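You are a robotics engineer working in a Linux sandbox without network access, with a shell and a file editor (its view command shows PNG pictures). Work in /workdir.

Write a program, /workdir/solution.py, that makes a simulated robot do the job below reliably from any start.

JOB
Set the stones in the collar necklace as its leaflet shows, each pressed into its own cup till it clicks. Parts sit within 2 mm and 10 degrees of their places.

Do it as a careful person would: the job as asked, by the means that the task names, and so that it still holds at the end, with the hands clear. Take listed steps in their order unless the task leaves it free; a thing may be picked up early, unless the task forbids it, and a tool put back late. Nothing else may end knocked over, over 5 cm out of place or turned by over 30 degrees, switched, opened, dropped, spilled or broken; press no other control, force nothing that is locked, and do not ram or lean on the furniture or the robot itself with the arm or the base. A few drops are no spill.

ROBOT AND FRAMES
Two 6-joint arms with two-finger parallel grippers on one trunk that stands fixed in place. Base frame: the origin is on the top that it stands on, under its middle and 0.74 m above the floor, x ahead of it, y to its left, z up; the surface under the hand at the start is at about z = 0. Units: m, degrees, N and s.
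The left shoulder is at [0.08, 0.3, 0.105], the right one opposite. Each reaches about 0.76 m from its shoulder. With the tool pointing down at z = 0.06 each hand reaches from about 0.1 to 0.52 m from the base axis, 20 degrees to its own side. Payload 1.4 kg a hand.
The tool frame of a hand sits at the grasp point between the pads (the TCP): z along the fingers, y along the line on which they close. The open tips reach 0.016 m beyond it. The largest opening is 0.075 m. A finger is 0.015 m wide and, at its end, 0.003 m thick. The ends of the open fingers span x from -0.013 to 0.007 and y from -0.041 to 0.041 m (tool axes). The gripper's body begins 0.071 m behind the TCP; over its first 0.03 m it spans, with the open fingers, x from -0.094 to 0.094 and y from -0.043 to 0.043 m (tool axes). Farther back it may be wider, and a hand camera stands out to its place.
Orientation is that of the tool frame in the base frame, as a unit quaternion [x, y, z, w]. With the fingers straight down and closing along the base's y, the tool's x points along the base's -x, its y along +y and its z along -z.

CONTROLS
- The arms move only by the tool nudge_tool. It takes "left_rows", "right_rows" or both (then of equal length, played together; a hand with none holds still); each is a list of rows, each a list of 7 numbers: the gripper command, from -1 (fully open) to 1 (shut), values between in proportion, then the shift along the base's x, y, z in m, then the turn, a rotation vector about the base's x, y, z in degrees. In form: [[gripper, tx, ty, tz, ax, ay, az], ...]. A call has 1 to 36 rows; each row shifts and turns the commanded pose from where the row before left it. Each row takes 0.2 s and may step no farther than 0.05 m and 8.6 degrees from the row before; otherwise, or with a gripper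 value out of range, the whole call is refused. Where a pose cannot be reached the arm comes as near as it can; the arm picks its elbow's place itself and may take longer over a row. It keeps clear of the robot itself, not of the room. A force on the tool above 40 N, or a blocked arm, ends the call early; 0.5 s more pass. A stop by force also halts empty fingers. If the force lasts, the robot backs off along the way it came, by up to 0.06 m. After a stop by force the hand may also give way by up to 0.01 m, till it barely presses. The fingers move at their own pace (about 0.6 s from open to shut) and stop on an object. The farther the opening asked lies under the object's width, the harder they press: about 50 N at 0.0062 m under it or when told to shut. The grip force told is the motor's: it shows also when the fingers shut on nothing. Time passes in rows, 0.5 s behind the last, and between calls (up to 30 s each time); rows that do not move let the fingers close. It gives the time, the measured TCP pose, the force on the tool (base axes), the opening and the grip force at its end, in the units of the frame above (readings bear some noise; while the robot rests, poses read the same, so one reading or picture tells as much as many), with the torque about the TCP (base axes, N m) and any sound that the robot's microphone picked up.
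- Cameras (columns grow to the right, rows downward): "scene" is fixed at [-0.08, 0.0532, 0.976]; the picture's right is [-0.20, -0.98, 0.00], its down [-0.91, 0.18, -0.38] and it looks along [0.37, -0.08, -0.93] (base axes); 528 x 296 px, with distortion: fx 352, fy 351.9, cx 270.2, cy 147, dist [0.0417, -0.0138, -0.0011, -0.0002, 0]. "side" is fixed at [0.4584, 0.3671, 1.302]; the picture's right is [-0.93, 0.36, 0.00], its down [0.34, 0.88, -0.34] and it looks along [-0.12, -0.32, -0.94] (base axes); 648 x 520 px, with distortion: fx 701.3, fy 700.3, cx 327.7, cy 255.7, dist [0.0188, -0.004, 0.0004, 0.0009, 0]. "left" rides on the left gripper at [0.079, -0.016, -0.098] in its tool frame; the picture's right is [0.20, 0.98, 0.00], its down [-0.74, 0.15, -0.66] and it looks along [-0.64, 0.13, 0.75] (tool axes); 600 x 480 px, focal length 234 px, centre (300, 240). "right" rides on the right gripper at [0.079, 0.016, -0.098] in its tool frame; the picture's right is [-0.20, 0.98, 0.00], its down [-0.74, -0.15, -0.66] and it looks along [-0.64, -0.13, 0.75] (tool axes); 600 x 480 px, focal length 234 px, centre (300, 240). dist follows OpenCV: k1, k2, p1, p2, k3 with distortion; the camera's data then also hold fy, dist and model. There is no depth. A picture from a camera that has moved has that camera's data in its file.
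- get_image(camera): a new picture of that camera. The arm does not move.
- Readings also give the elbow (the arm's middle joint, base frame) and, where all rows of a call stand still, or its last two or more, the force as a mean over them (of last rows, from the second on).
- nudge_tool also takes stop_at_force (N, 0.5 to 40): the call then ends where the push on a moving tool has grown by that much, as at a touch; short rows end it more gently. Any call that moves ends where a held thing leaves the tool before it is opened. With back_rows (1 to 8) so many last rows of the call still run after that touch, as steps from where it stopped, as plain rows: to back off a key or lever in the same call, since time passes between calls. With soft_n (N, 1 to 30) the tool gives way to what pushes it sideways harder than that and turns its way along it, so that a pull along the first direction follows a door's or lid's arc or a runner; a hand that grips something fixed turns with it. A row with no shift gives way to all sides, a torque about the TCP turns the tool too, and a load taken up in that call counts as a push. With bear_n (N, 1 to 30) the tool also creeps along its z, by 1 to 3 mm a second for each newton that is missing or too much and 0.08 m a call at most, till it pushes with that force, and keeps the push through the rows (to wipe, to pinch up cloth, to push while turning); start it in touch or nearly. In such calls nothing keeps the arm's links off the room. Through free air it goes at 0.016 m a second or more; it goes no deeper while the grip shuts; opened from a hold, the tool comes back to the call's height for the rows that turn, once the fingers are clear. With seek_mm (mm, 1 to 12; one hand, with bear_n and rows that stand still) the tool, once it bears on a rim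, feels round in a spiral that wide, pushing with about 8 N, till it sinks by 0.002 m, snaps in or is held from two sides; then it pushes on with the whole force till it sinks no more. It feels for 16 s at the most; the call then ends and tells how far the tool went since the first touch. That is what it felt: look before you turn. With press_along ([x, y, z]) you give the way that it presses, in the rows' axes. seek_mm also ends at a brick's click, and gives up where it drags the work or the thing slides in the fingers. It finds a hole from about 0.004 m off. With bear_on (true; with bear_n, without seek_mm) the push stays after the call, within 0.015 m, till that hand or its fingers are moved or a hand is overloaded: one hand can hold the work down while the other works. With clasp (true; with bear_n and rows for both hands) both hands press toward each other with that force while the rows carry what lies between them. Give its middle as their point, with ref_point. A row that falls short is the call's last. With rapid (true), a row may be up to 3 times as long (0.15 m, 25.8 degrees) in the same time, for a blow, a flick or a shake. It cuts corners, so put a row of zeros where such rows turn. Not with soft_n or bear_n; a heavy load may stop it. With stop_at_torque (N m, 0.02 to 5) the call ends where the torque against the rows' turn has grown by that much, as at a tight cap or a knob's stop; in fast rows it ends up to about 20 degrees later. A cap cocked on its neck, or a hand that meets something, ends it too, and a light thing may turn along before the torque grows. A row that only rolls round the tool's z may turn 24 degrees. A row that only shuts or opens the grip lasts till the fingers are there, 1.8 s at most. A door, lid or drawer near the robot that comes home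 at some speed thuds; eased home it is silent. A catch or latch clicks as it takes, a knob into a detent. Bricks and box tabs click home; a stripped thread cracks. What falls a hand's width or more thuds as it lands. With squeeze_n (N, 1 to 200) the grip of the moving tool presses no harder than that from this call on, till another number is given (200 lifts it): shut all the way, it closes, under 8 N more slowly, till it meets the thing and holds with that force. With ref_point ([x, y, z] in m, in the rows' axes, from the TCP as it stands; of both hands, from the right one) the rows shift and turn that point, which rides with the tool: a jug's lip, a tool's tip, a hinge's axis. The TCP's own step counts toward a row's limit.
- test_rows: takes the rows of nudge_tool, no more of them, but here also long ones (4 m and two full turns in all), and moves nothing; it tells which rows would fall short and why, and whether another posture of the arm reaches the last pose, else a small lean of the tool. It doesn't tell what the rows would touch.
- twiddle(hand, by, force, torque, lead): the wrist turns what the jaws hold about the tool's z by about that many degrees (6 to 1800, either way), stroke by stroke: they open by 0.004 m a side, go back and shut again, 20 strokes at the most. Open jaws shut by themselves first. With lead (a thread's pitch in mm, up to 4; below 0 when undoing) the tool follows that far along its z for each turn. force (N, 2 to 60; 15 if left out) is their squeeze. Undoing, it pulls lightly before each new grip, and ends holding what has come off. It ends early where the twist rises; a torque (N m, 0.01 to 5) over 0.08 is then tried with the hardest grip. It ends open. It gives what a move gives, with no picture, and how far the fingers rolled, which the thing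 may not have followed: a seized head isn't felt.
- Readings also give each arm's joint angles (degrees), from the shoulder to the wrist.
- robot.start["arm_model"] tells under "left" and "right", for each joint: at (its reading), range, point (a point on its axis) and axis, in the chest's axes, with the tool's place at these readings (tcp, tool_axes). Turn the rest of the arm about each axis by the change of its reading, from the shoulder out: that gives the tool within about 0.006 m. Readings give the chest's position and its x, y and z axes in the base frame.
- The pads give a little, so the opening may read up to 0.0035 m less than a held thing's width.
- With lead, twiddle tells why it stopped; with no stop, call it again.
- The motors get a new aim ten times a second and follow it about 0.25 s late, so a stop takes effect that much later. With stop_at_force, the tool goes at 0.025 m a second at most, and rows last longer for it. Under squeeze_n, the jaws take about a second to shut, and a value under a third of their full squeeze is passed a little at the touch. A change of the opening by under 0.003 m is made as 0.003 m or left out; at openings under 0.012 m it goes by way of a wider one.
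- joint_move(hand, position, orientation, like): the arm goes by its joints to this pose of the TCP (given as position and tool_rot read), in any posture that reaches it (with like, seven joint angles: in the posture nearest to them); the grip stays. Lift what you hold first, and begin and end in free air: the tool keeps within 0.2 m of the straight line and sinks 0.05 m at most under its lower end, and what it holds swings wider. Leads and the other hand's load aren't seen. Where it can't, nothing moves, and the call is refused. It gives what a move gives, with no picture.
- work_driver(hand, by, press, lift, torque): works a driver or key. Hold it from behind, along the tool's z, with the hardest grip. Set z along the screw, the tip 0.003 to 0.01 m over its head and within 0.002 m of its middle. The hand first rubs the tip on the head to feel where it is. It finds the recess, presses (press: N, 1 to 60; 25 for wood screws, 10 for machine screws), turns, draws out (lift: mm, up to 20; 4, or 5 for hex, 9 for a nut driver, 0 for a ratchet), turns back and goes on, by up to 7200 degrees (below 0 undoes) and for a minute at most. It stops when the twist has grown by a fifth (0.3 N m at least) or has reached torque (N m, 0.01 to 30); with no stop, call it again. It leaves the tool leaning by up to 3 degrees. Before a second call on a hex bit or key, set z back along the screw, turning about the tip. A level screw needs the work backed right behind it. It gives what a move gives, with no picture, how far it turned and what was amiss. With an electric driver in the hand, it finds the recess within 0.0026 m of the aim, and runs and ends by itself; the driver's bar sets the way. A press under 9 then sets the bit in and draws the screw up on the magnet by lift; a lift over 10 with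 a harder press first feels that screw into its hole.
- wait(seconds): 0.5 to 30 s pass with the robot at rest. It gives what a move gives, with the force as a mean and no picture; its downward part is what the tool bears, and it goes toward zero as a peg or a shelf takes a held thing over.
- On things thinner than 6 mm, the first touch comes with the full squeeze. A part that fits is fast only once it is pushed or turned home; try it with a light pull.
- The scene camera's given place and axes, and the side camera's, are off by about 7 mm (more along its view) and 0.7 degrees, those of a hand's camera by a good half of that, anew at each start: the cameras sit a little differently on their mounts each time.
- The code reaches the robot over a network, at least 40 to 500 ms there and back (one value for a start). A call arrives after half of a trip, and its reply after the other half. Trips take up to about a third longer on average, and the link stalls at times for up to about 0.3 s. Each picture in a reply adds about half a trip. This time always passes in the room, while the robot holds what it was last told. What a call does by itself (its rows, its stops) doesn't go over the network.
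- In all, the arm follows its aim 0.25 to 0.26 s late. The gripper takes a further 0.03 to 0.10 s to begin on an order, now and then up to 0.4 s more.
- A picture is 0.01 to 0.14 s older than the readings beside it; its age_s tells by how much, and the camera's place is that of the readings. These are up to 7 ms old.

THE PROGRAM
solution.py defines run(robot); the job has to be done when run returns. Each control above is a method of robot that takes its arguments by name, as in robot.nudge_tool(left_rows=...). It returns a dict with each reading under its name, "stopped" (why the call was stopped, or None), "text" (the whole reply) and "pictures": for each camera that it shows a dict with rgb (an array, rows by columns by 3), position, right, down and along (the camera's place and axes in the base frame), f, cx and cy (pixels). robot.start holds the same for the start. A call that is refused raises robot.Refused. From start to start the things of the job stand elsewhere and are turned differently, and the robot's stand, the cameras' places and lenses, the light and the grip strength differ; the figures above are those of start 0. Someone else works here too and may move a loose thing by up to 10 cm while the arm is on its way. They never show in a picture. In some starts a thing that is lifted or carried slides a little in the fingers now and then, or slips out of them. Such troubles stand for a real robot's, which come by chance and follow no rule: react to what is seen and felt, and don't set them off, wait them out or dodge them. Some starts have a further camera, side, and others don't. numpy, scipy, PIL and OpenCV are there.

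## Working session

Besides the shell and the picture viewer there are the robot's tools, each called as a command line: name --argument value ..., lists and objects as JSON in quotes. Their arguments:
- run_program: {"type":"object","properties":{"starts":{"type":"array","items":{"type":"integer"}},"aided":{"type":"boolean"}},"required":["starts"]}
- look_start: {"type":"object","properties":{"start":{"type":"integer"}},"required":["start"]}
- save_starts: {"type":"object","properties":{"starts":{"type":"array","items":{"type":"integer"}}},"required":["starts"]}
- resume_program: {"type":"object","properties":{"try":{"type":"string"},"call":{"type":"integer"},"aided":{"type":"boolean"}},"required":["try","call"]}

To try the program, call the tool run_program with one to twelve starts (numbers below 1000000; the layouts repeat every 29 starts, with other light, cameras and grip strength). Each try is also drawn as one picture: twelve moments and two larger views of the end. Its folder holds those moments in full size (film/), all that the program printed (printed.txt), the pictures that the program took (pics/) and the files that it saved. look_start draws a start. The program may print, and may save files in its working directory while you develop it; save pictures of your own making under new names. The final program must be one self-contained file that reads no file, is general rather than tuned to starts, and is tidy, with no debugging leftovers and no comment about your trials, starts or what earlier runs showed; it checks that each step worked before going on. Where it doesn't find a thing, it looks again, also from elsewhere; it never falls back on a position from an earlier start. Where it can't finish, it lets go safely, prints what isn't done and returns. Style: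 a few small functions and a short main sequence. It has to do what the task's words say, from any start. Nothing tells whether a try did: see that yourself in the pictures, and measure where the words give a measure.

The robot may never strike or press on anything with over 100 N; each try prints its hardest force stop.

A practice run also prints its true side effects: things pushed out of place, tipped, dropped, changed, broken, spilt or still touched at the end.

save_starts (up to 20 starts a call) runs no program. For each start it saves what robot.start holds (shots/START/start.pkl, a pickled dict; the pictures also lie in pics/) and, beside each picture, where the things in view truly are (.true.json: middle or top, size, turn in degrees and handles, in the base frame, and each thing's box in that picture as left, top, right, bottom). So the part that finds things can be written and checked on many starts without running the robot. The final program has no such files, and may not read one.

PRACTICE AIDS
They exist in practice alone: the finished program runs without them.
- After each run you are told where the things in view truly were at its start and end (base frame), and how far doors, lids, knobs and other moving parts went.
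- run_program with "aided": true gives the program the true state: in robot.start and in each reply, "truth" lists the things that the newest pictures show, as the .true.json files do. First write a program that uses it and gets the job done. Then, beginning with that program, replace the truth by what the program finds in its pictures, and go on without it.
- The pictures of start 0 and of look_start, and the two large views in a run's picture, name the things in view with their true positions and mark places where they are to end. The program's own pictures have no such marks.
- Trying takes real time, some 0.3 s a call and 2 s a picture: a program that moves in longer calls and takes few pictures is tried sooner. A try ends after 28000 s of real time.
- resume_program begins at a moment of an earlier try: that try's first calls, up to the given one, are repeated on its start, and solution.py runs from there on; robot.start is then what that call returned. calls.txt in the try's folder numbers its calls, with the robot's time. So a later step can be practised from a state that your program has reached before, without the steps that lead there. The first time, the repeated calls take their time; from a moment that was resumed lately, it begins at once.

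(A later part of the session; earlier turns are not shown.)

```bash
cd /workdir && cat core.py
```

```text
import cv2
import numpy as np
from scipy.interpolate import CubicSpline
from scipy.spatial.transform import Rotation

MM = 1e-3
UP = np.array([0.0, 0.0, 1.0])


# ---------------------------------------------------------------- geometry

def rot(vectors):
    vectors = np.asarray(vectors, float)
    return Rotation.from_rotvec(np.nan_to_num(vectors).reshape(-1, 3)).as_matrix().reshape(vectors.shape + (3,))


def frame(R=np.eye(3), p=(0, 0, 0)):
    T = np.zeros(np.broadcast_shapes(np.shape(R)[:-2], np.shape(p)[:-1]) + (4, 4))
    T[..., :3, :3], T[..., :3, 3], T[..., 3, 3] = R, p, 1
    return T


def small(x):
    """The pose given by a shift and a rotation vector."""
    return frame(rot(x[3:6]), x[:3])


def turned(R, vectors):
    return (R @ np.asarray(vectors)[..., None])[..., 0]


def inv(T):
    back = np.swapaxes(T[..., :3, :3], -1, -2)
    return frame(back, -turned(back, T[..., :3, 3]))


def apply(T, points):
    """Points moved by one pose, or a list of points moved by each of many poses."""
    shift = T[..., None, :3, 3] if T.ndim > 2 else T[:3, 3]
    return np.asarray(points) @ np.swapaxes(T[..., :3, :3], -1, -2) + shift


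def gap(A, B):
    """Shift and rotation vector that lead from pose B to pose A."""
    return np.r_[A[:3, 3] - B[:3, 3], Rotation.from_matrix(A[:3, :3] @ B[:3, :3].T).as_rotvec()]


def moved(T, shift=(0, 0, 0), turn=(0, 0, 0)):
    return frame(rot(turn) @ T[..., :3, :3], T[..., :3, 3] + shift)


def length(v):
    return np.linalg.norm(v, axis=-1)


def dot(a, b):
    return (a * b).sum(-1)


def swing(axis, a, b):
    """The angle about an axis that leads from a to b."""
    return np.arctan2(dot(axis, np.cross(a, b)), dot(a, b) - dot(axis, a) * dot(axis, b))


def unit(v):
    return v / np.maximum(np.linalg.norm(v, axis=-1, keepdims=True), 1e-12)


def angle(a, b):
    return np.degrees(np.arccos(np.clip(dot(unit(a), unit(b)), -1, 1)))


def circle(degrees):
    a = np.radians(degrees)
    return np.stack([np.cos(a), np.sin(a)], -1)


def at_height(points, z):
    return np.c_[points, np.broadcast_to(z, len(points))]


def combinations(*values):
    return [grid.ravel() for grid in np.meshgrid(*values, indexing='ij')]


def spun(degrees):
    return rot(np.radians(degrees)[..., None] * UP)


def pointing(p, yaw, tilt=0.0):
    """A tool pose, fingers down; tilt swings them toward the heading yaw, away from the camera."""
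    R = spun(yaw) @ rot(np.radians(tilt)[..., None] * [0, -1, 0])
    return frame(R @ np.diag([-1.0, 1.0, -1.0]), p)


# ---------------------------------------------------------------- the kit
# Poses are in the board's frame: origin on the table under its middle, x toward the leaflet.

BOARD_HALF = np.array([140, 260]) * MM
MAT_HALF = BOARD_HALF - 4.2 * MM
MAT_Z, BOARD_Z, PLATE_Z, RIM_Z = np.array([10, 10.6, 13.45, 17.15]) * MM
NECK = np.array([62 * MM, 0.0])
DISC_RADIUS = 58.4 * MM
PLATE_MIDDLE = np.array([-27 * MM, 0.0])
PLATE_RADII = np.array([88.94, 88.22, 86.68, 85.07, 84.07, 84.17, 85.37,
                        87.54, 90.43, 93.81, 97.5, 101.43, 105.47]) * MM      # every 10 degrees

# The leaflet's steps: colour, and the cup's distance and bearing from the neck's middle.
LEAFLET = [
    [('teal', 78, 0), ('red', 78, 23), ('red', 78, -23), ('teal', 78, 46), ('teal', 78, -46),
     ('white', 78, 69), ('white', 78, -69)],
    [('purple', 116, 19), ('purple', 116, -19), ('green', 114, 38), ('green', 114, -38)],
    [('pink', 161, 0), ('blue', 115, 0)],
]
CUT = dict(white='round', teal='round', red='round', green='square', purple='square', blue='oval', pink='drop')


def cup_place(distance, bearing):
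    return NECK - distance * MM * circle(-bearing)


def girdle(cut):
    """Points along a stone's outline as it sits in its cup, and their outward normals."""
    if cut == 'round':
        normals = circle(np.arange(0, 360, 15))
        return 8 * MM * normals, normals
    if cut == 'oval':
        ring = circle(np.arange(0, 360, 11.25))
        return ring * [15 * MM, 11 * MM], unit(ring / [15, 11])
    if cut == 'square':
        normals = circle(np.repeat([45, 135, 225, 315], 5))
        along = np.tile(np.linspace(-5, 5, 5), 4)[:, None] * normals[:, ::-1] * [-1, 1]
        return (8.5 * normals + along) * MM, normals
    normals = circle(np.r_[[60] * 4, np.linspace(60, 300, 17), [300] * 4])
    along = np.r_[-12, -9, -6, -3, [0] * 17, 3, 6, 9, 12][:, None] * normals[:, ::-1] * [-1, 1]
    return (9.5 * normals + along) * MM, normals


def plate_outline():
    knots = np.arange(-120, 121, 10)
    radius = CubicSpline(knots, np.r_[PLATE_RADII[:0:-1], PLATE_RADII])
    bearings = np.arange(-118, 119, 2)
    points = PLATE_MIDDLE - radius(bearings)[:, None] * circle(bearings)
    return points, unit(np.gradient(points, axis=0)[:, ::-1] * [1, -1])


def kit_edges():
    """Edges of board and collar: point, way toward the dark side, facing, dark band's height, on the collar?"""
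    parts = []

    def add(points, z, darker, facing=0, band=0.0, on_collar=1):
        darker = np.broadcast_to(darker, points.shape)
        parts.append(np.c_[at_height(points, z), at_height(darker, 0), [[facing, band, on_collar]] * len(points)])

    for colour, *place in sum(LEAFLET, []):
        points, normals = girdle(CUT[colour])
        inner = cup_place(*place) + points + 0.27 * MM * normals
        add(inner, PLATE_Z, normals, -1, 3 * MM)
        add(inner + 2 * MM * normals, PLATE_Z, -normals, -1, 4 * MM)
        add(inner + 2 * MM * normals, RIM_Z, normals, 1, 4 * MM)
    points, normals = plate_outline()
    add(points, PLATE_Z, normals)
    normals = circle(np.linspace(110, 250, 40))
    add(NECK + DISC_RADIUS * normals, RIM_Z, normals, on_collar=0)
    for normal, count in (([1, 0], 70), ([-1, 0], 70), ([0, 1], 40), ([0, -1], 40)):
        along = np.linspace(-0.95, 0.95, count)[:, None] * np.abs(normal[::-1])
        add((normal + along) * MAT_HALF, MAT_Z, -np.array(normal), on_collar=0)
    return np.vstack(parts)


EDGES = kit_edges()


# ---------------------------------------------------------------- pictures

FOCAL, CENTRE, SIZE = 234.0, np.array([299.5, 239.5]), np.array([600, 480])


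def project(camera, points):
    """Pixels of points in a hand camera at the given pose."""
    local = apply(inv(camera), points)
    return local[..., :2] / np.maximum(local[..., 2:], 0.01) * FOCAL + CENTRE


def sample(image, pixels):
    u, v = pixels[..., 0].astype(np.float32), pixels[..., 1].astype(np.float32)
    return cv2.remap(image, u, v, cv2.INTER_CUBIC, borderMode=cv2.BORDER_REPLICATE)


def in_view(hidden, pixels, border=4):
    inside = ((pixels >= border) & (pixels < SIZE - border)).all(-1)
    u, v = np.moveaxis(np.clip(pixels, 0, SIZE - 1).astype(int), -1, 0)
    return inside & (hidden[v, u] == 0)


def find_steps(image, pixels, normals, reach):
    """How far along each normal the image falls most steeply, and by what share of its brightness."""
    if not len(pixels):
        return np.zeros(0), np.zeros(0)
    t = np.arange(-reach - 1, reach + 1.01, 0.5)
    line = pixels[:, None] + t[None, :, None] * normals[:, None]
    profile = sum(sample(image, line + k * normals[:, None, ::-1] * [1, -1]) for k in (-1, 0, 1)) / 3
    fall = profile[:, :-2] - profile[:, 2:]
    k, i = np.argmax(fall[:, 1:-1], 1) + 1, np.arange(len(pixels))
    a, b, c = fall[i, k - 1], fall[i, k], fall[i, k + 1]
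    offset = t[k + 1] + 0.5 * np.clip(0.5 * (a - c) / np.minimum(a - 2 * b + c, -1e-6), -0.5, 0.5)
    return offset, np.where((b >= a) & (b >= c), b, 0) / (np.abs(profile[i, k + 1]) + 10)


def picture_pose(picture):
    R = np.array([picture['right'], picture['down'], picture['along']]).T
    return frame(Rotation.from_matrix(R).as_matrix(), picture['position'])


def from_above(picture, points):
    """The colours that any camera's picture shows at base-frame points; zero outside it."""
    local = apply(inv(picture_pose(picture)), points)
    ray = local[..., :2] / np.maximum(local[..., 2:], 1e-3)
    ray *= 1 + picture.get('dist', [0])[0] * (ray ** 2).sum(-1, keepdims=True)
    u, v = np.moveaxis(ray * picture['f'] + [picture['cx'], picture['cy']], -1, 0).astype(np.float32)
    return cv2.remap(cv2.blur(picture['rgb'], (3, 3)), u, v, cv2.INTER_LINEAR).astype(np.float32)


def find_board(pictures):
    """The board's rough pose in the base frame: where a gold patch lies amid a dark oblong."""
    cell = 4 * MM
    grid = np.stack(np.meshgrid(np.arange(-0.05, 0.8, cell), np.arange(-0.7, 0.7, cell), [MAT_Z], indexing='ij'), -1)
    grid, gold, dark = grid[:, :, 0], 0, 0
    for picture in pictures:
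        rgb = from_above(picture, grid)
        level = rgb.mean(2) / np.percentile(picture['rgb'].mean(2), 90)
        warmth = (rgb[..., 0] - rgb[..., 2]) / (rgb.sum(2) + 1)
        gold = gold + ((warmth > 0.14) & (level > 0.45)).astype(np.float32)
        dark = dark + ((warmth < 0.1) & (level > 0.05) & (level < 0.5)).astype(np.float32)
    offsets = np.stack(np.meshgrid(*[np.arange(-80, 81) * cell] * 2, indexing='ij'), -1)
    best = (-np.inf, None)
    for yaw in np.radians(np.arange(-30, 31, 2)):
        local = offsets @ rot(yaw * UP)[:2, :2]
        collar = (np.linalg.norm(local - PLATE_MIDDLE, axis=2) < 0.088) | (np.linalg.norm(local - NECK, axis=2) < 0.06)
        board = (np.abs(local) < MAT_HALF).all(2)
        around = (np.abs(local) < MAT_HALF + 0.025).all(2) & ~board
        mat = board & ~collar
        score = (cv2.filter2D(gold, -1, 3 * collar - mat.astype(np.float32))
                 + cv2.filter2D(dark, -1, mat.astype(np.float32) - collar - 2 * around))
        k = np.unravel_index(np.argmax(score), score.shape)
        if score[k] > best[0]:
            best = (score[k], frame(rot(yaw * UP), grid[k] * [1, 1, 0]))
    return best[1]


# ---------------------------------------------------------------- an arm's joints

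JOINTS = [0, 1, 3, 4, 5, 6]
SQUARED = np.radians([0, 25, 75, 80, 90, 0])


class Chain:
    """An arm's nominal kinematics in the base frame: a turret, three parallel joints, a side joint and a roll."""

    def __init__(self, start, side):
        model, chest = start['arm_model'][side], np.array(start['chest position'])
        self.first = self.home = np.radians(model['at'])[JOINTS]
        self.limits = np.radians(model['range'])[JOINTS]
        self.points = np.array(model['point'])[JOINTS] + chest
        self.axes = unit(np.array(model['axis'])[JOINTS])
        self.tool = frame(Rotation.from_matrix(np.array(model['tool_axes']).T).as_matrix(), model['tcp'] + chest)
        self.tool, self.points, self.axes = self.links(SQUARED)
        self.home = SQUARED
        self.wrist = self.points[5] + self.axes[5] * dot(self.points[4] - self.points[5], self.axes[5])

    def links(self, q):
        """The tool's pose, and a point and direction of each joint's axis."""
        R, p, points, axes = np.eye(3), np.zeros(3), [], []
        for j in range(6):
            axes.append(turned(R, self.axes[j]) + 0 * q[..., :1])
            points.append(turned(R, self.points[j]) + p + 0 * q[..., :1])
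            R = R @ rot(self.axes[j] * (q - self.home)[..., j, None])
            p = points[j] - turned(R, self.points[j])
        return frame(R, p) @ self.tool, np.stack(points, -2), np.stack(axes, -2)

    def pose(self, q):
        return self.links(q)[0]

    def solve(self, target):
        """The joint angles that give the target; NaN where it is out of reach."""
        (turret, across, _, _, side, roll), (foot, shoulder, elbow, knuckle) = self.axes, self.points[:4]
        motion = target @ inv(self.tool)
        wrist = turned(motion[..., :3, :3], self.wrist) + motion[..., :3, 3]
        q0 = swing(turret, self.wrist - foot, wrist - foot)
        back = rot(-q0[..., None] * turret)
        R, wrist = back @ motion[..., :3, :3], foot + turned(back, wrist - foot)
        pitch = swing(across, roll, turned(R, roll))
        pitched = rot(pitch[..., None] * across)
        R = np.swapaxes(pitched, -1, -2) @ R
        q4 = swing(side, roll, turned(R, roll))
        q5 = swing(roll, side, turned(rot(-q4[..., None] * side) @ R, side))
        span = wrist + turned(pitched, knuckle - self.wrist) - shoulder
        upper, fore = elbow - shoulder, knuckle - elbow
        bend = (dot(span, span) - dot(upper, upper) - dot(fore, fore)) / (2 * length(upper) * length(fore))
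        q2 = np.arccos(np.where(np.abs(bend) < 0.985, bend, np.nan)) - swing(across, upper, fore)
        q1 = swing(across, upper + turned(rot(q2[..., None] * across), fore), span)
        return self.home + np.stack([q0, q1, q2, pitch - q1 - q2, q4, q5], -1)

    def margin(self, q):
        """Degrees to the nearest joint limit."""
        return np.nan_to_num(np.degrees(np.minimum(q - self.limits[:, 0], self.limits[:, 1] - q).min(-1)), nan=-99)

    def slopes(self, q):
        """How far each joint moves the TCP per radian."""
        pose, points, axes = self.links(q)
        return np.cross(axes, pose[..., None, :3, 3] - points)

    def levers(self, q):
        """The lever arms of the hand's weight about the joints."""
        pose, points, axes = self.links(q)
        return np.cross(apply(pose, [[-0.04, 0, -0.11]]) - points, axes)[..., 2]


# ---------------------------------------------------------------- where a hand truly is

BASE, OFFSET, SAG, MOUNT, PLAY, COLLAR = (slice(0, 6), slice(6, 12), slice(12, 18), slice(18, 24),
                                          slice(24, 30), slice(30, 33))
PLAY_SPREAD = np.radians([0.2, 0.12, 0.12, 0.18, 0.18, 0.12])
PRIOR_SPREAD = np.r_[0.008, 0.008, 0.002, np.radians([0.15, 0.15, 1.5]), np.radians([1.5] * 6),
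                     np.radians([0.1, 2, 2, 8, 8, 0.1]), [4 * MM] * 3, np.radians([0.5] * 3),
                     PLAY_SPREAD, 0.3 * MM, 0.3 * MM, np.radians(0.2)]
JOLT_SPREAD = np.r_[MM, MM, 0, 0, 0, 0.003, np.zeros(24), MM, MM, 0.01]      # board and collar are loose
# A finger's tip, kink and root in the tool frame, from the pad's plane: inner front, outer front, inner back corner.
FINGER = np.array([[[6.2, -0.2, 15.38], [6.2, 2.68, 15.38], [-5.37, -0.26, 15.38]],
                   [[6.2, 0.8, -11.73], [6.21, 7.47, -11.73], [-29.55, 0.86, -11.73]],
                   [[6.5, 2.9, -45.0], [6.54, 21.21, -45.0], [-60.56, 3.23, -45.0]]]) * MM


def finger(side, opening):
    return (FINGER + [0, opening / 2, 0]) * [1, side, 1]


def finger_edges(mount, opening):
    """Points on the fingers' outline in the tool frame, and their image normals toward the dark."""
    points, normals = [], []
    for side in (1, -1):
        tip, kink, root = finger(side, opening)
        lines = [(tip[1], kink[1], 10), (kink[1], root[1], 12), (tip[0], tip[1], 3)]
        if side * mount[1, 3] < opening / 2 - 4 * MM:
            lines += [(kink[2], tip[2], 8), (root[2], kink[2], 10)]
        for a, b, count in lines:
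            t = np.linspace(0.15, 0.85, count) if count > 3 else np.full(count, 0.5)
            way = unit(np.diff(project(mount, np.array([a, b])), axis=0))
            points.append(a + t[:, None] * (b - a))
            normals.append(np.repeat(way[:, ::-1] * [-side, side], count, 0))
    return np.vstack(points), np.vstack(normals)


class Calibration:
    """Learns from pictures how an arm's readings relate to the board: a Kalman filter over edge offsets."""

    def __init__(self, chain, board, mount):
        self.chain, self.nominal_base, self.nominal_mount = chain, inv(board), mount
        self.x, self.P = np.zeros(len(PRIOR_SPREAD)), np.diag(PRIOR_SPREAD ** 2)
        self.lever_at_home = chain.levers(chain.home)

    def slack(self, q, x):
        return x[OFFSET] + x[SAG] * (self.chain.levers(q) - self.lever_at_home) + x[PLAY]

    def base(self, x):
        return small(x[BASE]) @ self.nominal_base

    def tool(self, q, x):
        return self.base(x) @ self.chain.pose(q + self.slack(q, x))

    def mount(self, x):
        return self.nominal_mount @ small(x[MOUNT])

    def camera(self, q, x):
        return self.tool(q, x) @ self.mount(x)

    @staticmethod
    def collar(x):
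        return frame(rot(x[COLLAR][2] * UP), np.r_[x[COLLAR][:2], 0])

    def joints(self, target):
        """The readings at which the tool is truly at the target."""
        q = self.chain.solve(inv(self.base(self.x)) @ target)
        return q - self.slack(q - self.slack(q, self.x), self.x)

    def slopes(self, pose, x):
        """How a pose that depends on the state changes with it, in the pose's own axes."""
        back = inv(pose(x))
        return np.array([gap(back @ pose(x + 1e-6 * e), np.eye(4)) / 1e-6 for e in np.eye(len(x))]).T

    def update(self, measure, P, reach, noise):
        """Fits the state to what measure(x, reach) finds, narrowing the search. Gives the state and its spread."""
        x, weight = self.x.copy(), np.linalg.inv(P)
        for reach in [r for r in (24, 16, 10, 6, 4) if r < reach] + [2.5, 2, 1.5]:
            offsets, J = measure(x, reach)
            scale, step = max(reach / 4, 0.4), np.zeros_like(x)
            for _ in range(6):
                w = 1 / (1 + ((offsets - J @ step) / scale) ** 2) / (noise * scale) ** 2
                H = weight + J.T * w @ J
                step = np.linalg.solve(H, J.T * w @ offsets - weight @ (x - self.x))
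            x += step
        return x, np.linalg.inv(H), np.abs(offsets - J @ step)

    def see_fingers(self, grey, opening):
        """Fits the camera's place on the hand to the fingers' outline. Tells whether that worked."""
        shades = 100 * np.log(grey / 20 + 1)

        def measure(x, reach):
            mount = self.mount(x)
            points, normals = finger_edges(mount, opening)
            offsets, falls = find_steps(shades if reach > 4 else grey, project(mount, points), normals, reach)
            J = pixel_slopes(mount, points, normals) @ self.slopes(self.mount, x)
            return offsets[falls > 0.12], J[falls > 0.12]

        x, P, errors = self.update(measure, self.P, 25 if self.P[MOUNT, MOUNT][0, 0] > 4e-6 else 7, 1.5)
        if (errors < 0.5).sum() < 35:
            return False
        self.x, self.P = x, P
        return True

    def see_kit(self, grey, hidden, q, loaded=False):
        """Fits the pose of this picture. Gives the state for it and the number of edge points that agree."""
        slopes = [self.slopes(lambda x: self.camera(q, x), self.x),
                  self.slopes(lambda x: inv(self.collar(x)) @ self.camera(q, x), self.x)]

        def edges(x, reach):
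            camera = self.camera(q, x)
            for on_collar, pose in enumerate((camera, inv(self.collar(x)) @ camera)):
                points, normals = visible_edges(EDGES[EDGES[:, 8] == on_collar], pose, hidden, reach)
                yield project(pose, points), normals, pixel_slopes(pose, points, normals) @ slopes[on_collar]

        def measure(x, reach):
            pixels, normals, J = (np.concatenate(part) for part in zip(*edges(x, reach)))
            offsets, falls = find_steps(grey, pixels, normals, reach)
            return offsets[falls > 0.1], J[falls > 0.1]

        J = np.vstack([part[2] for part in edges(self.x, 1.5)])
        for jolt in (0.1, 1, 4) if len(J) > 120 else (0.1,) if len(J) > 15 else ():
            P = self.P + np.diag((jolt * JOLT_SPREAD) ** 2)
            P[PLAY, PLAY] = np.diag((PLAY_SPREAD * (6 if loaded else 1)) ** 2)
            x, fitted, errors = self.update(measure, P, 2 + 4 * np.sqrt(np.median(dot(J @ P, J))), 1.5)
            agreeing = int((errors < 0.4).sum())
            if agreeing > 0.55 * len(J) and (x - self.x) @ np.linalg.solve(P, x - self.x) < 40:
                if not loaded:
                    self.x, self.P = x.copy(), fitted
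                    self.x[PLAY], self.P[PLAY, :], self.P[:, PLAY] = 0, 0, 0
                    self.P[PLAY, PLAY] = np.diag(PLAY_SPREAD ** 2)
                return x, agreeing
        return self.x.copy(), 0


def pixel_slopes(camera, points, normals):
    """How far the points' pixels move along the normals per shift and turn of the camera."""
    local = apply(inv(camera), points)
    depth = local[..., 2:]
    pull = FOCAL / depth * np.concatenate([normals, -dot(normals, local[..., :2])[..., None] / depth], -1)
    return np.concatenate([-pull, np.cross(pull, local)], -1)


def visible_edges(edges, camera, hidden, reach):
    """The edge points worth seeking in this view, and their image normals toward the dark."""
    points, darker, facing, band, on_collar = edges[:, :3], edges[:, 3:6], *edges[:, 6:].T
    pixels, sight = project(camera, points), camera[:3, 3] - points
    normals = unit(project(camera, points + 1e-4 * np.cross(darker, UP)) - pixels)[:, ::-1] * [1, -1]
    normals *= np.sign(((project(camera, points + 1e-4 * darker) - pixels) * normals).sum(1))[:, None]
    toward = (sight * darker).sum(1)
    width = np.abs(((project(camera, points + band[:, None] * UP) - pixels) * normals).sum(1))
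    wall = (facing * toward > 0) & (width > 2) & (reach < 3)
    outline = (facing == 0) & ((toward < 0) | (on_collar == 0) | (reach > 2))
    use = (wall | outline) & in_view(hidden, pixels) & (unit(sight)[:, 2] > 0.38) & (sight @ camera[:3, 2] < -0.03)
    return points[use], normals[use]


def covered(camera, solids, grow):
    """The pixels that convex solids cover."""
    mask = np.zeros(SIZE[::-1], np.uint8)
    for corners in solids:
        cv2.fillConvexPoly(mask, cv2.convexHull(np.rint(project(camera, corners)).astype(np.int32)), 1)
    return cv2.dilate(mask, cv2.getStructuringElement(cv2.MORPH_ELLIPSE, (2 * grow + 1,) * 2))


def hand_mask(mount, opening, grow=3):
    """The pixels that the gripper covers in its own camera."""
    parts = [np.array([[x, y, z] for x in (-0.09, 0.008) for y in (-0.068, 0.068) for z in (-0.06, -0.1)])]
    for side in (1, -1):
        tip, kink, root = finger(side, opening)
        parts += [np.r_[tip, kink], np.r_[kink, root, root + [0, side * 0.007, -0.02]]]
    return covered(mount, parts, grow)


def read_pose(reply, side):
    return frame(Rotation.from_quat(reply[side + '_tool_rot']).as_matrix(), reply[side + '_position'])


# ---------------------------------------------------------------- room to move

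LEAFLET_FOOT, LEAFLET_FACE = np.array([0.172, 0, 0]), np.array([-0.81, 0, 0.587])
BASKET = np.array([0, -0.55, 0]), np.array([0.25, 0.13, 0.09])
PINS = np.array([[-27, 99], [-27, -99]]) * MM
ARM_FEET = np.array([[0.06, 0.3, 0], [0.06, -0.3, 0]])
BODY = np.array([[x, y, z] for x in (-0.094, -0.05, 0) for y in (-0.043, 0, 0.043) for z in (-0.071, -0.101)]
                + [[x, y, z] for x in (0.05, 0.094) for y in (-0.03, 0.03) for z in (-0.071, -0.101, -0.125)]
                + [[x, y, z] for x in (-0.03, 0.015) for y in (-0.068, 0.068) for z in (-0.09, -0.13)])


def solid(excess):
    """Distance to a solid, from how far a point lies beyond each pair of its faces."""
    return length(np.maximum(excess, 0)) + np.minimum(excess.max(-1), 0)


def box_distance(points, middle, half):
    return solid(np.abs(points - middle) - half)


def post_distance(points, middle, radius, height):
    return solid(np.stack([length(points[..., :2] - middle[:2]) - radius, points[..., 2] - height], -1))


def plate_radius(points):
    x, y = np.moveaxis(points[..., :2] - PLATE_MIDDLE, -1, 0)
    return np.interp(np.degrees(np.arctan2(np.abs(y), -x)), np.arange(0, 121, 10), PLATE_RADII, right=0)


def ground_distance(points, plate_z=PLATE_Z):
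    """Distance to the table and to the board with the collar, taken as a flat plate."""
    return np.min([points[..., 2], box_distance(points, 0, np.r_[BOARD_HALF, BOARD_Z]),
                   post_distance(points, PLATE_MIDDLE, plate_radius(points), plate_z),
                   post_distance(points, NECK, DISC_RADIUS, RIM_Z)], 0)


def fixture_distance(points, board):
    """Distance to the leaflet, the basket, the camera's pole, the collar's holders and the arms' feet."""
    based = apply(board, points)
    return np.min([(points - LEAFLET_FOOT) @ LEAFLET_FACE, box_distance(points, *BASKET),
                   post_distance(based, np.zeros(2), 0.05, 1), post_distance(points, NECK, DISC_RADIUS, 0.02)]
                  + [post_distance(points, pin, 0.004, 0.025) for pin in PINS]
                  + [post_distance(based, foot, 0.04, 0.15) for foot in ARM_FEET]
                  + [box_distance(based, foot, [0.04, 0.1, 0.015]) for foot in ARM_FEET], 0)


def hand_skin():
    """Points on the shut hand in the tool frame, how they move as it opens, and the room that each is to have."""
    points, spread = [BODY], [0 * BODY]
    for side in (1, -1):
        tip, kink, root = finger(side, 0)
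        for inner, outer, back in np.r_[np.linspace(tip, kink, 6), np.linspace(kink, root, 3)[1:]]:
            points += [np.linspace(inner, back, 3), np.linspace(outer, back + [0, side * 3 * MM, 0], 3)]
            spread += [[[0, side / 2, 0]] * 6]
    points = np.vstack(points)
    return points, np.vstack(spread), 1.2 * MM + 0.07 * length(points[:, ::2] - FINGER[0, :, ::2].mean(0))


HAND, HAND_SPREAD, HAND_ROOM = hand_skin()
```

```bash
cd /workdir && cat stones.py survey.py
```

```text
from core import *
from scipy.linalg import block_diag

# ---------------------------------------------------------------- stones

HUE = dict(red=-35, pink=-57, purple=-117, blue=-164, teal=152, green=91)
SPINS = dict(round=[0], square=[15, 45, 75], oval=range(0, 180, 30), drop=range(0, 360, 30))
COMPASS = circle(np.arange(0, 360, 10))
MIDDLE = {cut: np.array([2 * (cut == 'drop'), 0, 7]) * MM for cut in SPINS}


def shape(cut, dense=False):
    """Points on a stone, ring by ring from base to crown; the origin is where the cup's middle will be."""
    ring = girdle(cut)[0] * (0.98 if cut in ('oval', 'drop') else 1)
    if cut == 'square':
        ring = np.r_[ring[:dense * len(ring):2], 12 * MM * circle([0, 90, 180, 270])]
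    if cut == 'drop':
        ring = np.r_[ring, [[18.8 * MM, 0]]]
    rings = [(1, 0), (1, 10.2), (0.64, 13.9)] if cut == 'square' else [(1, 0), (1, 10.8), (0.85, 12.8), (0.5, 14.2), (0.2, 14.9)]
    rings += [(0.3, 0), (0.65, 0), (1, 3.5), (1, 7)] * dense
    return np.vstack([at_height(MIDDLE[cut][:2] + share * (ring - MIDDLE[cut][:2]), z * MM) for share, z in rings])


SHAPE, SKIN = ({cut: shape(cut, dense) for cut in SPINS} for dense in (False, True))


def tints(rgb):
    """Log brightness, and two colour axes with the picture's cast taken out."""
    r, g, b = cv2.split(np.log(cv2.GaussianBlur(rgb.astype(np.float32), (0, 0), 0.6) + 12))
    tint = cv2.merge([(r - b) * 0.707, (2 * g - r - b) * 0.408])
    some = tint[::6, ::6].reshape(-1, 2)
    some = some[some[:, 0] < np.percentile(some[:, 0], 30) + 0.15]
    return cv2.GaussianBlur(rgb.mean(2, dtype=np.float32), (0, 0), 0.5), tint - np.median(some, 0)


def outlines(cut, poses, camera, count=44):
    """Points evenly spaced along the outline that each pose would show, and their outward image normals."""
    corners = apply(poses, SHAPE[cut])
    pixels = project(camera, corners)
    order = np.argmax(pixels @ COMPASS.T, 1)[:, np.r_[:len(COMPASS), 0]]
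    each = np.arange(len(poses))[:, None]
    corners, sides = corners[each, order], np.diff(pixels[each, order], axis=1)
    ends = np.cumsum(length(sides), 1)
    along = (np.arange(count) + 0.5) / count * ends[:, -1:]
    k = (ends[:, None] < along[..., None]).sum(2)
    back = (ends[each, k] - along) / length(sides[each, k])
    points = corners[each, k + 1] + back[..., None] * (corners[each, k] - corners[each, k + 1])
    return points, unit(sides[each, k])[..., ::-1] * [1, -1]


def unhidden(view, points):
    """Which points neither the hand nor the board and collar hide."""
    sight = unit(view.camera[:3, 3] - points)
    clear = [ground_distance(points + t * MM * sight, RIM_Z) > -MM for t in (2, 5, 9, 14)]
    return np.all(clear, 0) & in_view(view.hidden, project(view.camera, points))


def layers(view, colour):
    """Brightness, and how much each pixel has of the colour."""
    tint = view.tint @ circle(HUE[colour]) if colour in HUE else -length(view.tint)
    return cv2.merge([view.light, tint.astype(np.float32)])


def edginess(fall, level, colour):
    """How much a fall in the layers looks like the stone's outline, from 0 to 1."""
    light, tint = np.abs(fall[..., 0]) / (level + 20), np.maximum(fall[..., 1], 0)
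    if colour in HUE:
        return 0.5 * light / (light + 0.15) + 0.5 * tint / (tint + 0.07)
    return (light + tint) / (light + tint + 0.07)


def seek_outline(image, colour, pixels, normals, reach):
    """How far along each normal the outline lies, and how plain it is."""
    t = np.arange(-reach - 1.25, reach + 1.26, 0.5)
    line = pixels[..., None, :] + t[:, None] * normals[..., None, :]
    beside = normals[..., None, ::-1] * [1, -1]
    profile = sum(sample(image, (line + k * beside).reshape(-1, len(t), 2)) for k in (-1, 0, 1)) / 3
    strength, t = edginess(profile[:, :-3] - profile[:, 3:], profile[..., :1].mean(1), colour), t[:-3] + 0.75
    peak = (strength[:, 1:-1] >= strength[:, :-2]) & (strength[:, 1:-1] >= strength[:, 2:])
    k, i = np.argmax(peak * strength[:, 1:-1] * (1 - 0.3 * (t[1:-1] / reach) ** 2), 1) + 1, np.arange(len(peak))
    a, b, c = strength[i, k - 1], strength[i, k], strength[i, k + 1]
    offset = t[k] + 0.5 * np.clip(0.5 * (a - c) / np.minimum(a - 2 * b + c, -1e-6), -0.5, 0.5)
    return offset.reshape(pixels.shape[:-1]), (b * peak[i, k - 1]).reshape(pixels.shape[:-1])


def resting(cut, poses):
    """The stone's points nearest the ground: their gaps to it, its normals there, and weights."""
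    points = apply(poses, SKIN[cut])
    gaps = ground_distance(points)
    normals = np.stack([ground_distance(points + 1e-4 * e) - gaps for e in np.eye(3)], -1) / 1e-4
    near = np.exp((gaps.min(1, keepdims=True) - gaps) / (0.5 * MM))
    return points, gaps, normals, near / near.sum(1, keepdims=True)


def align(colour, poses, views, spread, axes=np.eye(3), grounded=False):
    """Draws each pose onto the outlines in the views. Gives the poses and how well each then fits."""
    cut, images = CUT[colour], [layers(view, colour) for view in views]
    weight = block_diag(*[axes / np.square(part) @ axes.T for part in spread],
                        *[np.eye(2) / view.doubt ** 2 for view in views])
    x, middles = np.zeros((len(poses), len(weight))), apply(poses, [MIDDLE[cut]])

    def slopes(points, pull):
        J = np.zeros(points.shape[:2] + (len(weight),))
        J[..., :3], J[..., 3:6] = pull, np.cross(points - middles - x[:, None, :3], pull)
        return J

    for reach in (4, 3, 3, 2, 2, 1.5, 1.5, 1.5):
        now = frame(rot(x[:, 3:6]) @ poses[:, :3, :3], middles[:, 0] + x[:, :3]) @ frame(p=-MIDDLE[cut])
        found = []
        for k, (view, image) in enumerate(zip(views, images)):
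            points, normals = outlines(cut, now, view.camera)
            shift = slice(6 + 2 * k, 8 + 2 * k)
            offset, strength = seek_outline(image, colour, project(view.camera, points) + x[:, None, shift], normals, reach)
            J = slopes(points, -pixel_slopes(view.camera, points, normals)[..., :3] @ view.camera[:3, :3].T)
            J[..., shift] = normals
            found.append((offset, strength, unhidden(view, points), J))
        offset, strength, seen, J = (np.concatenate(part, 1) for part in zip(*found))
        fit = seen * strength / (1 + (offset / max(reach / 2.5, 0.7)) ** 2)
        points, gaps, normals, near = resting(cut, now)
        hold = grounded * near / (0.25 * MM) ** 2
        J, offset = np.concatenate([J, slopes(points, normals)], 1), np.c_[offset, -gaps]
        JW = np.swapaxes(J, 1, 2) * np.c_[3 * fit, hold][:, None]
        x += np.linalg.solve(JW @ J + weight, JW @ offset[..., None] - weight @ x[..., None])[..., 0]
    strain = dot(x @ weight, x) + grounded * (gaps.min(1) / (0.3 * MM)) ** 2
    return now, (fit.sum(1) - 0.2 * strain) / (seen.sum(1) + 10)


def ground_height(points):
    on_board = (np.abs(points[..., :2]) < BOARD_HALF).all(-1)
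    return np.max([on_board * BOARD_Z, (length(points[..., :2] - PLATE_MIDDLE) < plate_radius(points)) * PLATE_Z,
                   (length(points[..., :2] - NECK) < DISC_RADIUS) * RIM_Z], 0)


def attitudes(cut):
    """Orientations that cover all the ways in which a stone can lie."""
    found = []
    for tilt in np.linspace(0, 180, 9):
        flat = tilt in (0, 180)
        for spin in [0] if flat else SPINS[cut]:
            for yaw in range(0, dict(round=1, square=90, oval=180, drop=360)[cut] if flat else 360, 18):
                found.append([yaw, tilt, spin])
    return Rotation.from_euler('ZYZ', found, degrees=True).as_matrix()


def edge_maps(view, colour, centre, half):
    """For each compass direction, how much like the outline the surroundings of each pixel look."""
    image = layers(view, colour)
    grid = np.stack(np.meshgrid(*[np.arange(-half, half + 1)] * 2), -1) + centre
    level, maps = cv2.blur(sample(image, grid)[..., 0], (7, 7)), []
    for normal in COMPASS[::2]:
        fall = sample(image, grid - 0.75 * normal) - sample(image, grid + 0.75 * normal)
        along = sample(image, grid - 0.75 * normal[::-1] * [1, -1]) - sample(image, grid + 0.75 * normal[::-1] * [1, -1])
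        strength = edginess(fall, level, colour) - 0.5 * edginess(np.abs(along), level, colour)
        maps.append(cv2.GaussianBlur(cv2.dilate(strength.astype(np.float32), np.ones((3, 3))), (0, 0), 0.8))
    return np.array(maps)


def likely_poses(colour, place, views, reach, count=16):
    """The poses near a place whose outlines best meet the edges in the views."""
    cut, half = CUT[colour], 70
    poses = frame(attitudes(cut), place * [1, 1, 0]) @ frame(p=-MIDDLE[cut])
    heights = ground_height(place + at_height(0.016 * COMPASS, 0))
    heights = np.r_[heights, [RIM_Z + 2 * MM] * int(heights.max() > BOARD_Z)]
    poses[:, 2, 3] += heights.min() - apply(poses, SHAPE[cut])[..., 2].min(1)
    steps = np.arange(-reach, reach + MM, 1.5 * MM)
    shifts = np.stack(np.meshgrid(steps, steps, np.arange(0, np.ptp(heights) + MM, 2 * MM)), -1).reshape(-1, 3)
    score = np.zeros((len(poses), len(shifts)))
    for view in views:
        centre = project(view.camera, place)
        maps = edge_maps(view, colour, centre, half)
        points, normals = outlines(cut, poses, view.camera, 28)
        way = np.rint(np.degrees(np.arctan2(normals[..., 1], normals[..., 0])) / 20).astype(int) % len(maps)
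        u, v = np.moveaxis(np.rint(project(view.camera, points) - centre).astype(int) + half, -1, 0)
        du, dv = np.rint(project(view.camera, place + shifts) - centre).astype(int).T
        index = np.ravel_multi_index((way, v, u), maps.shape, 'clip')
        for k, step in enumerate(dv * maps.shape[2] + du):
            score[:, k] += maps.take(index + step, mode='clip').mean(1)
    tilts = np.rint(np.degrees(np.arccos(np.clip(poses[:, 2, 2], -1, 1))))
    rank = np.argsort(-score.max(1))
    best = np.unique(np.r_[rank[:count], rank[np.unique(tilts[rank], return_index=True)[1]]])
    return moved(poses[best], shifts[score[best].argmax(1)])


def fit_stone(colour, place, views, reach=6 * MM):
    """The pose in which a stone rests near a place, how well the views bear it out, and its lead on other attitudes."""
    on_collar = ground_height(place + at_height(0.01 * COMPASS, 0)).max() > BOARD_Z
    poses, scores = align(colour, likely_poses(colour, place, views, reach), views, (3 * MM, 0.25), grounded=not on_collar)
    best = poses[scores.argmax()]
    return best, scores.max(), scores.max() - scores[angle(poses[:, :3, 2], best[:3, 2]) > 25].max(initial=0)


def likeness(light, tint, colour):
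    """How much pixels look like a stone of this colour, from 0 to 1."""
    if colour not in HUE:
        return np.clip((0.16 - length(tint)) / 0.06, 0, 1) * np.clip((light - 0.4) / 0.15, 0, 1)
    along, across = tint @ circle(HUE[colour]), np.abs(tint @ circle(HUE[colour] + 90))
    least, most = dict(red=(0.45, 9), pink=(0.14, 0.52)).get(colour, (0.18, 9))
    return np.clip(np.minimum(np.minimum(along - least, most - along), 0.33 * along - across) / 0.05, 0, 1)


def colour_match(colour, pose, views):
    """The share of a stone in this pose that shows its colour."""
    shares = []
    for view in views:
        v, u = np.nonzero(covered(view.camera, [apply(pose, SHAPE[CUT[colour]])], 0) > view.hidden)
        shares += [likeness(view.light[v, u] / view.white, view.tint[v, u], colour).mean()] if len(v) else []
    return np.median(shares or [0])


class Stone:
    def __init__(self, colour, pose):
        self.colour, self.cut, self.pose = colour, CUT[colour], pose

    def corners(self):
        return apply(self.pose, SHAPE[self.cut])

    def middle(self):
        return apply(self.pose, MIDDLE[self.cut])

    def tilt(self):
        return angle(self.pose[:3, 2], UP)

    def post(self):
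        """The upright cylinder around it: middle, radius and top."""
        middle, radius = cv2.minEnclosingCircle(np.float32(self.corners()[:, :2] / MM))
        return np.array(middle) * MM, (radius + 0.5) * MM, self.corners()[:, 2].max()
from stones import *

# ---------------------------------------------------------------- finding the stones

CELL = 2 * MM
AREA = np.stack(np.meshgrid(np.arange(-0.36, 0.2, CELL), np.arange(-0.5, 0.5, CELL), [0], indexing='ij'), -1)[:, :, 0]
AREA[..., 2] = ground_height(AREA) + 7.5 * MM


def roundness(light):
    """How much of a stone-sized ring of edges surrounds each cell."""
    dx, dy = np.gradient(np.log(np.maximum(light, 0) + 0.1))
    edges = (dx + 1j * dy) ** 2 / (dx ** 2 + dy ** 2 + 0.025 ** 2)
    offsets = (np.arange(-8, 9)[:, None] + 1j * np.arange(-8, 9)) * CELL
    ring = np.exp(-((np.abs(offsets) - 8 * MM) / (3 * MM)) ** 2)
    radial = ring * np.exp(2j * np.angle(offsets))
    around = cv2.filter2D(edges.real, -1, radial.real) + cv2.filter2D(edges.imag, -1, radial.imag)
    straight = np.hypot(cv2.filter2D(edges.real, -1, ring), cv2.filter2D(edges.imag, -1, ring))
    return (around - 0.7 * straight) / ring.sum()


def evidence(colour, views):
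    """A map of how much the views suggest a stone of this colour in each cell."""
    total, weights = np.zeros(AREA.shape[:2]), 0.05
    for view in views:
        local, pixels = apply(inv(view.camera), AREA), project(view.camera, AREA)
        seen = in_view(view.hidden, pixels) & (local[..., 2] > 0.03)
        weight = cv2.erode(np.uint8(seen), np.ones((9, 9))) * (0.25 / length(local)) ** 4
        light = sample(view.light, pixels) / view.white
        alike = cv2.GaussianBlur(likeness(light, sample(view.tint, pixels), colour), (0, 0), 2)
        total += weight * (alike if colour in HUE else 4 * alike * roundness(light))
        weights += weight
    return total / weights


def find_stones(colour, count, views, board, taken):
    """Up to so many stones of a colour that the views show, apart from the places already taken."""
    hints, found = evidence(colour, views) * (fixture_distance(AREA, board) > 0), []
    for place in taken:
        hints[length(AREA[..., :2] - place[:2]) < 15 * MM] = 0
    for _ in range(count + (1 if colour in HUE else 8)):
        cell = np.unravel_index(np.argmax(hints), hints.shape)
        place, hint = AREA[cell], hints[cell]
        hints[length(AREA[..., :2] - place[:2]) < 22 * MM] = 0
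        near = [view for view in views if in_view(view.hidden, project(view.camera, place), 15)]
        near = sorted(near, key=lambda view: length(view.camera[:3, 3] - place))[:4]
        if hint > 0.15 and near:
            pose, score, _ = fit_stone(colour, place, near, 12 * MM)
            stone = Stone(colour, pose)
            if all(length((stone.middle() - other)[:2]) > 12 * MM for other in taken) and score > 0.25:
                found.append((score + 0.2 * min(hint, 1) + 0.3 * colour_match(colour, pose, near), stone))
                taken = [*taken, stone.middle()]
    return [stone for _, stone in sorted(found, key=lambda pair: -pair[0])[:count]]
```

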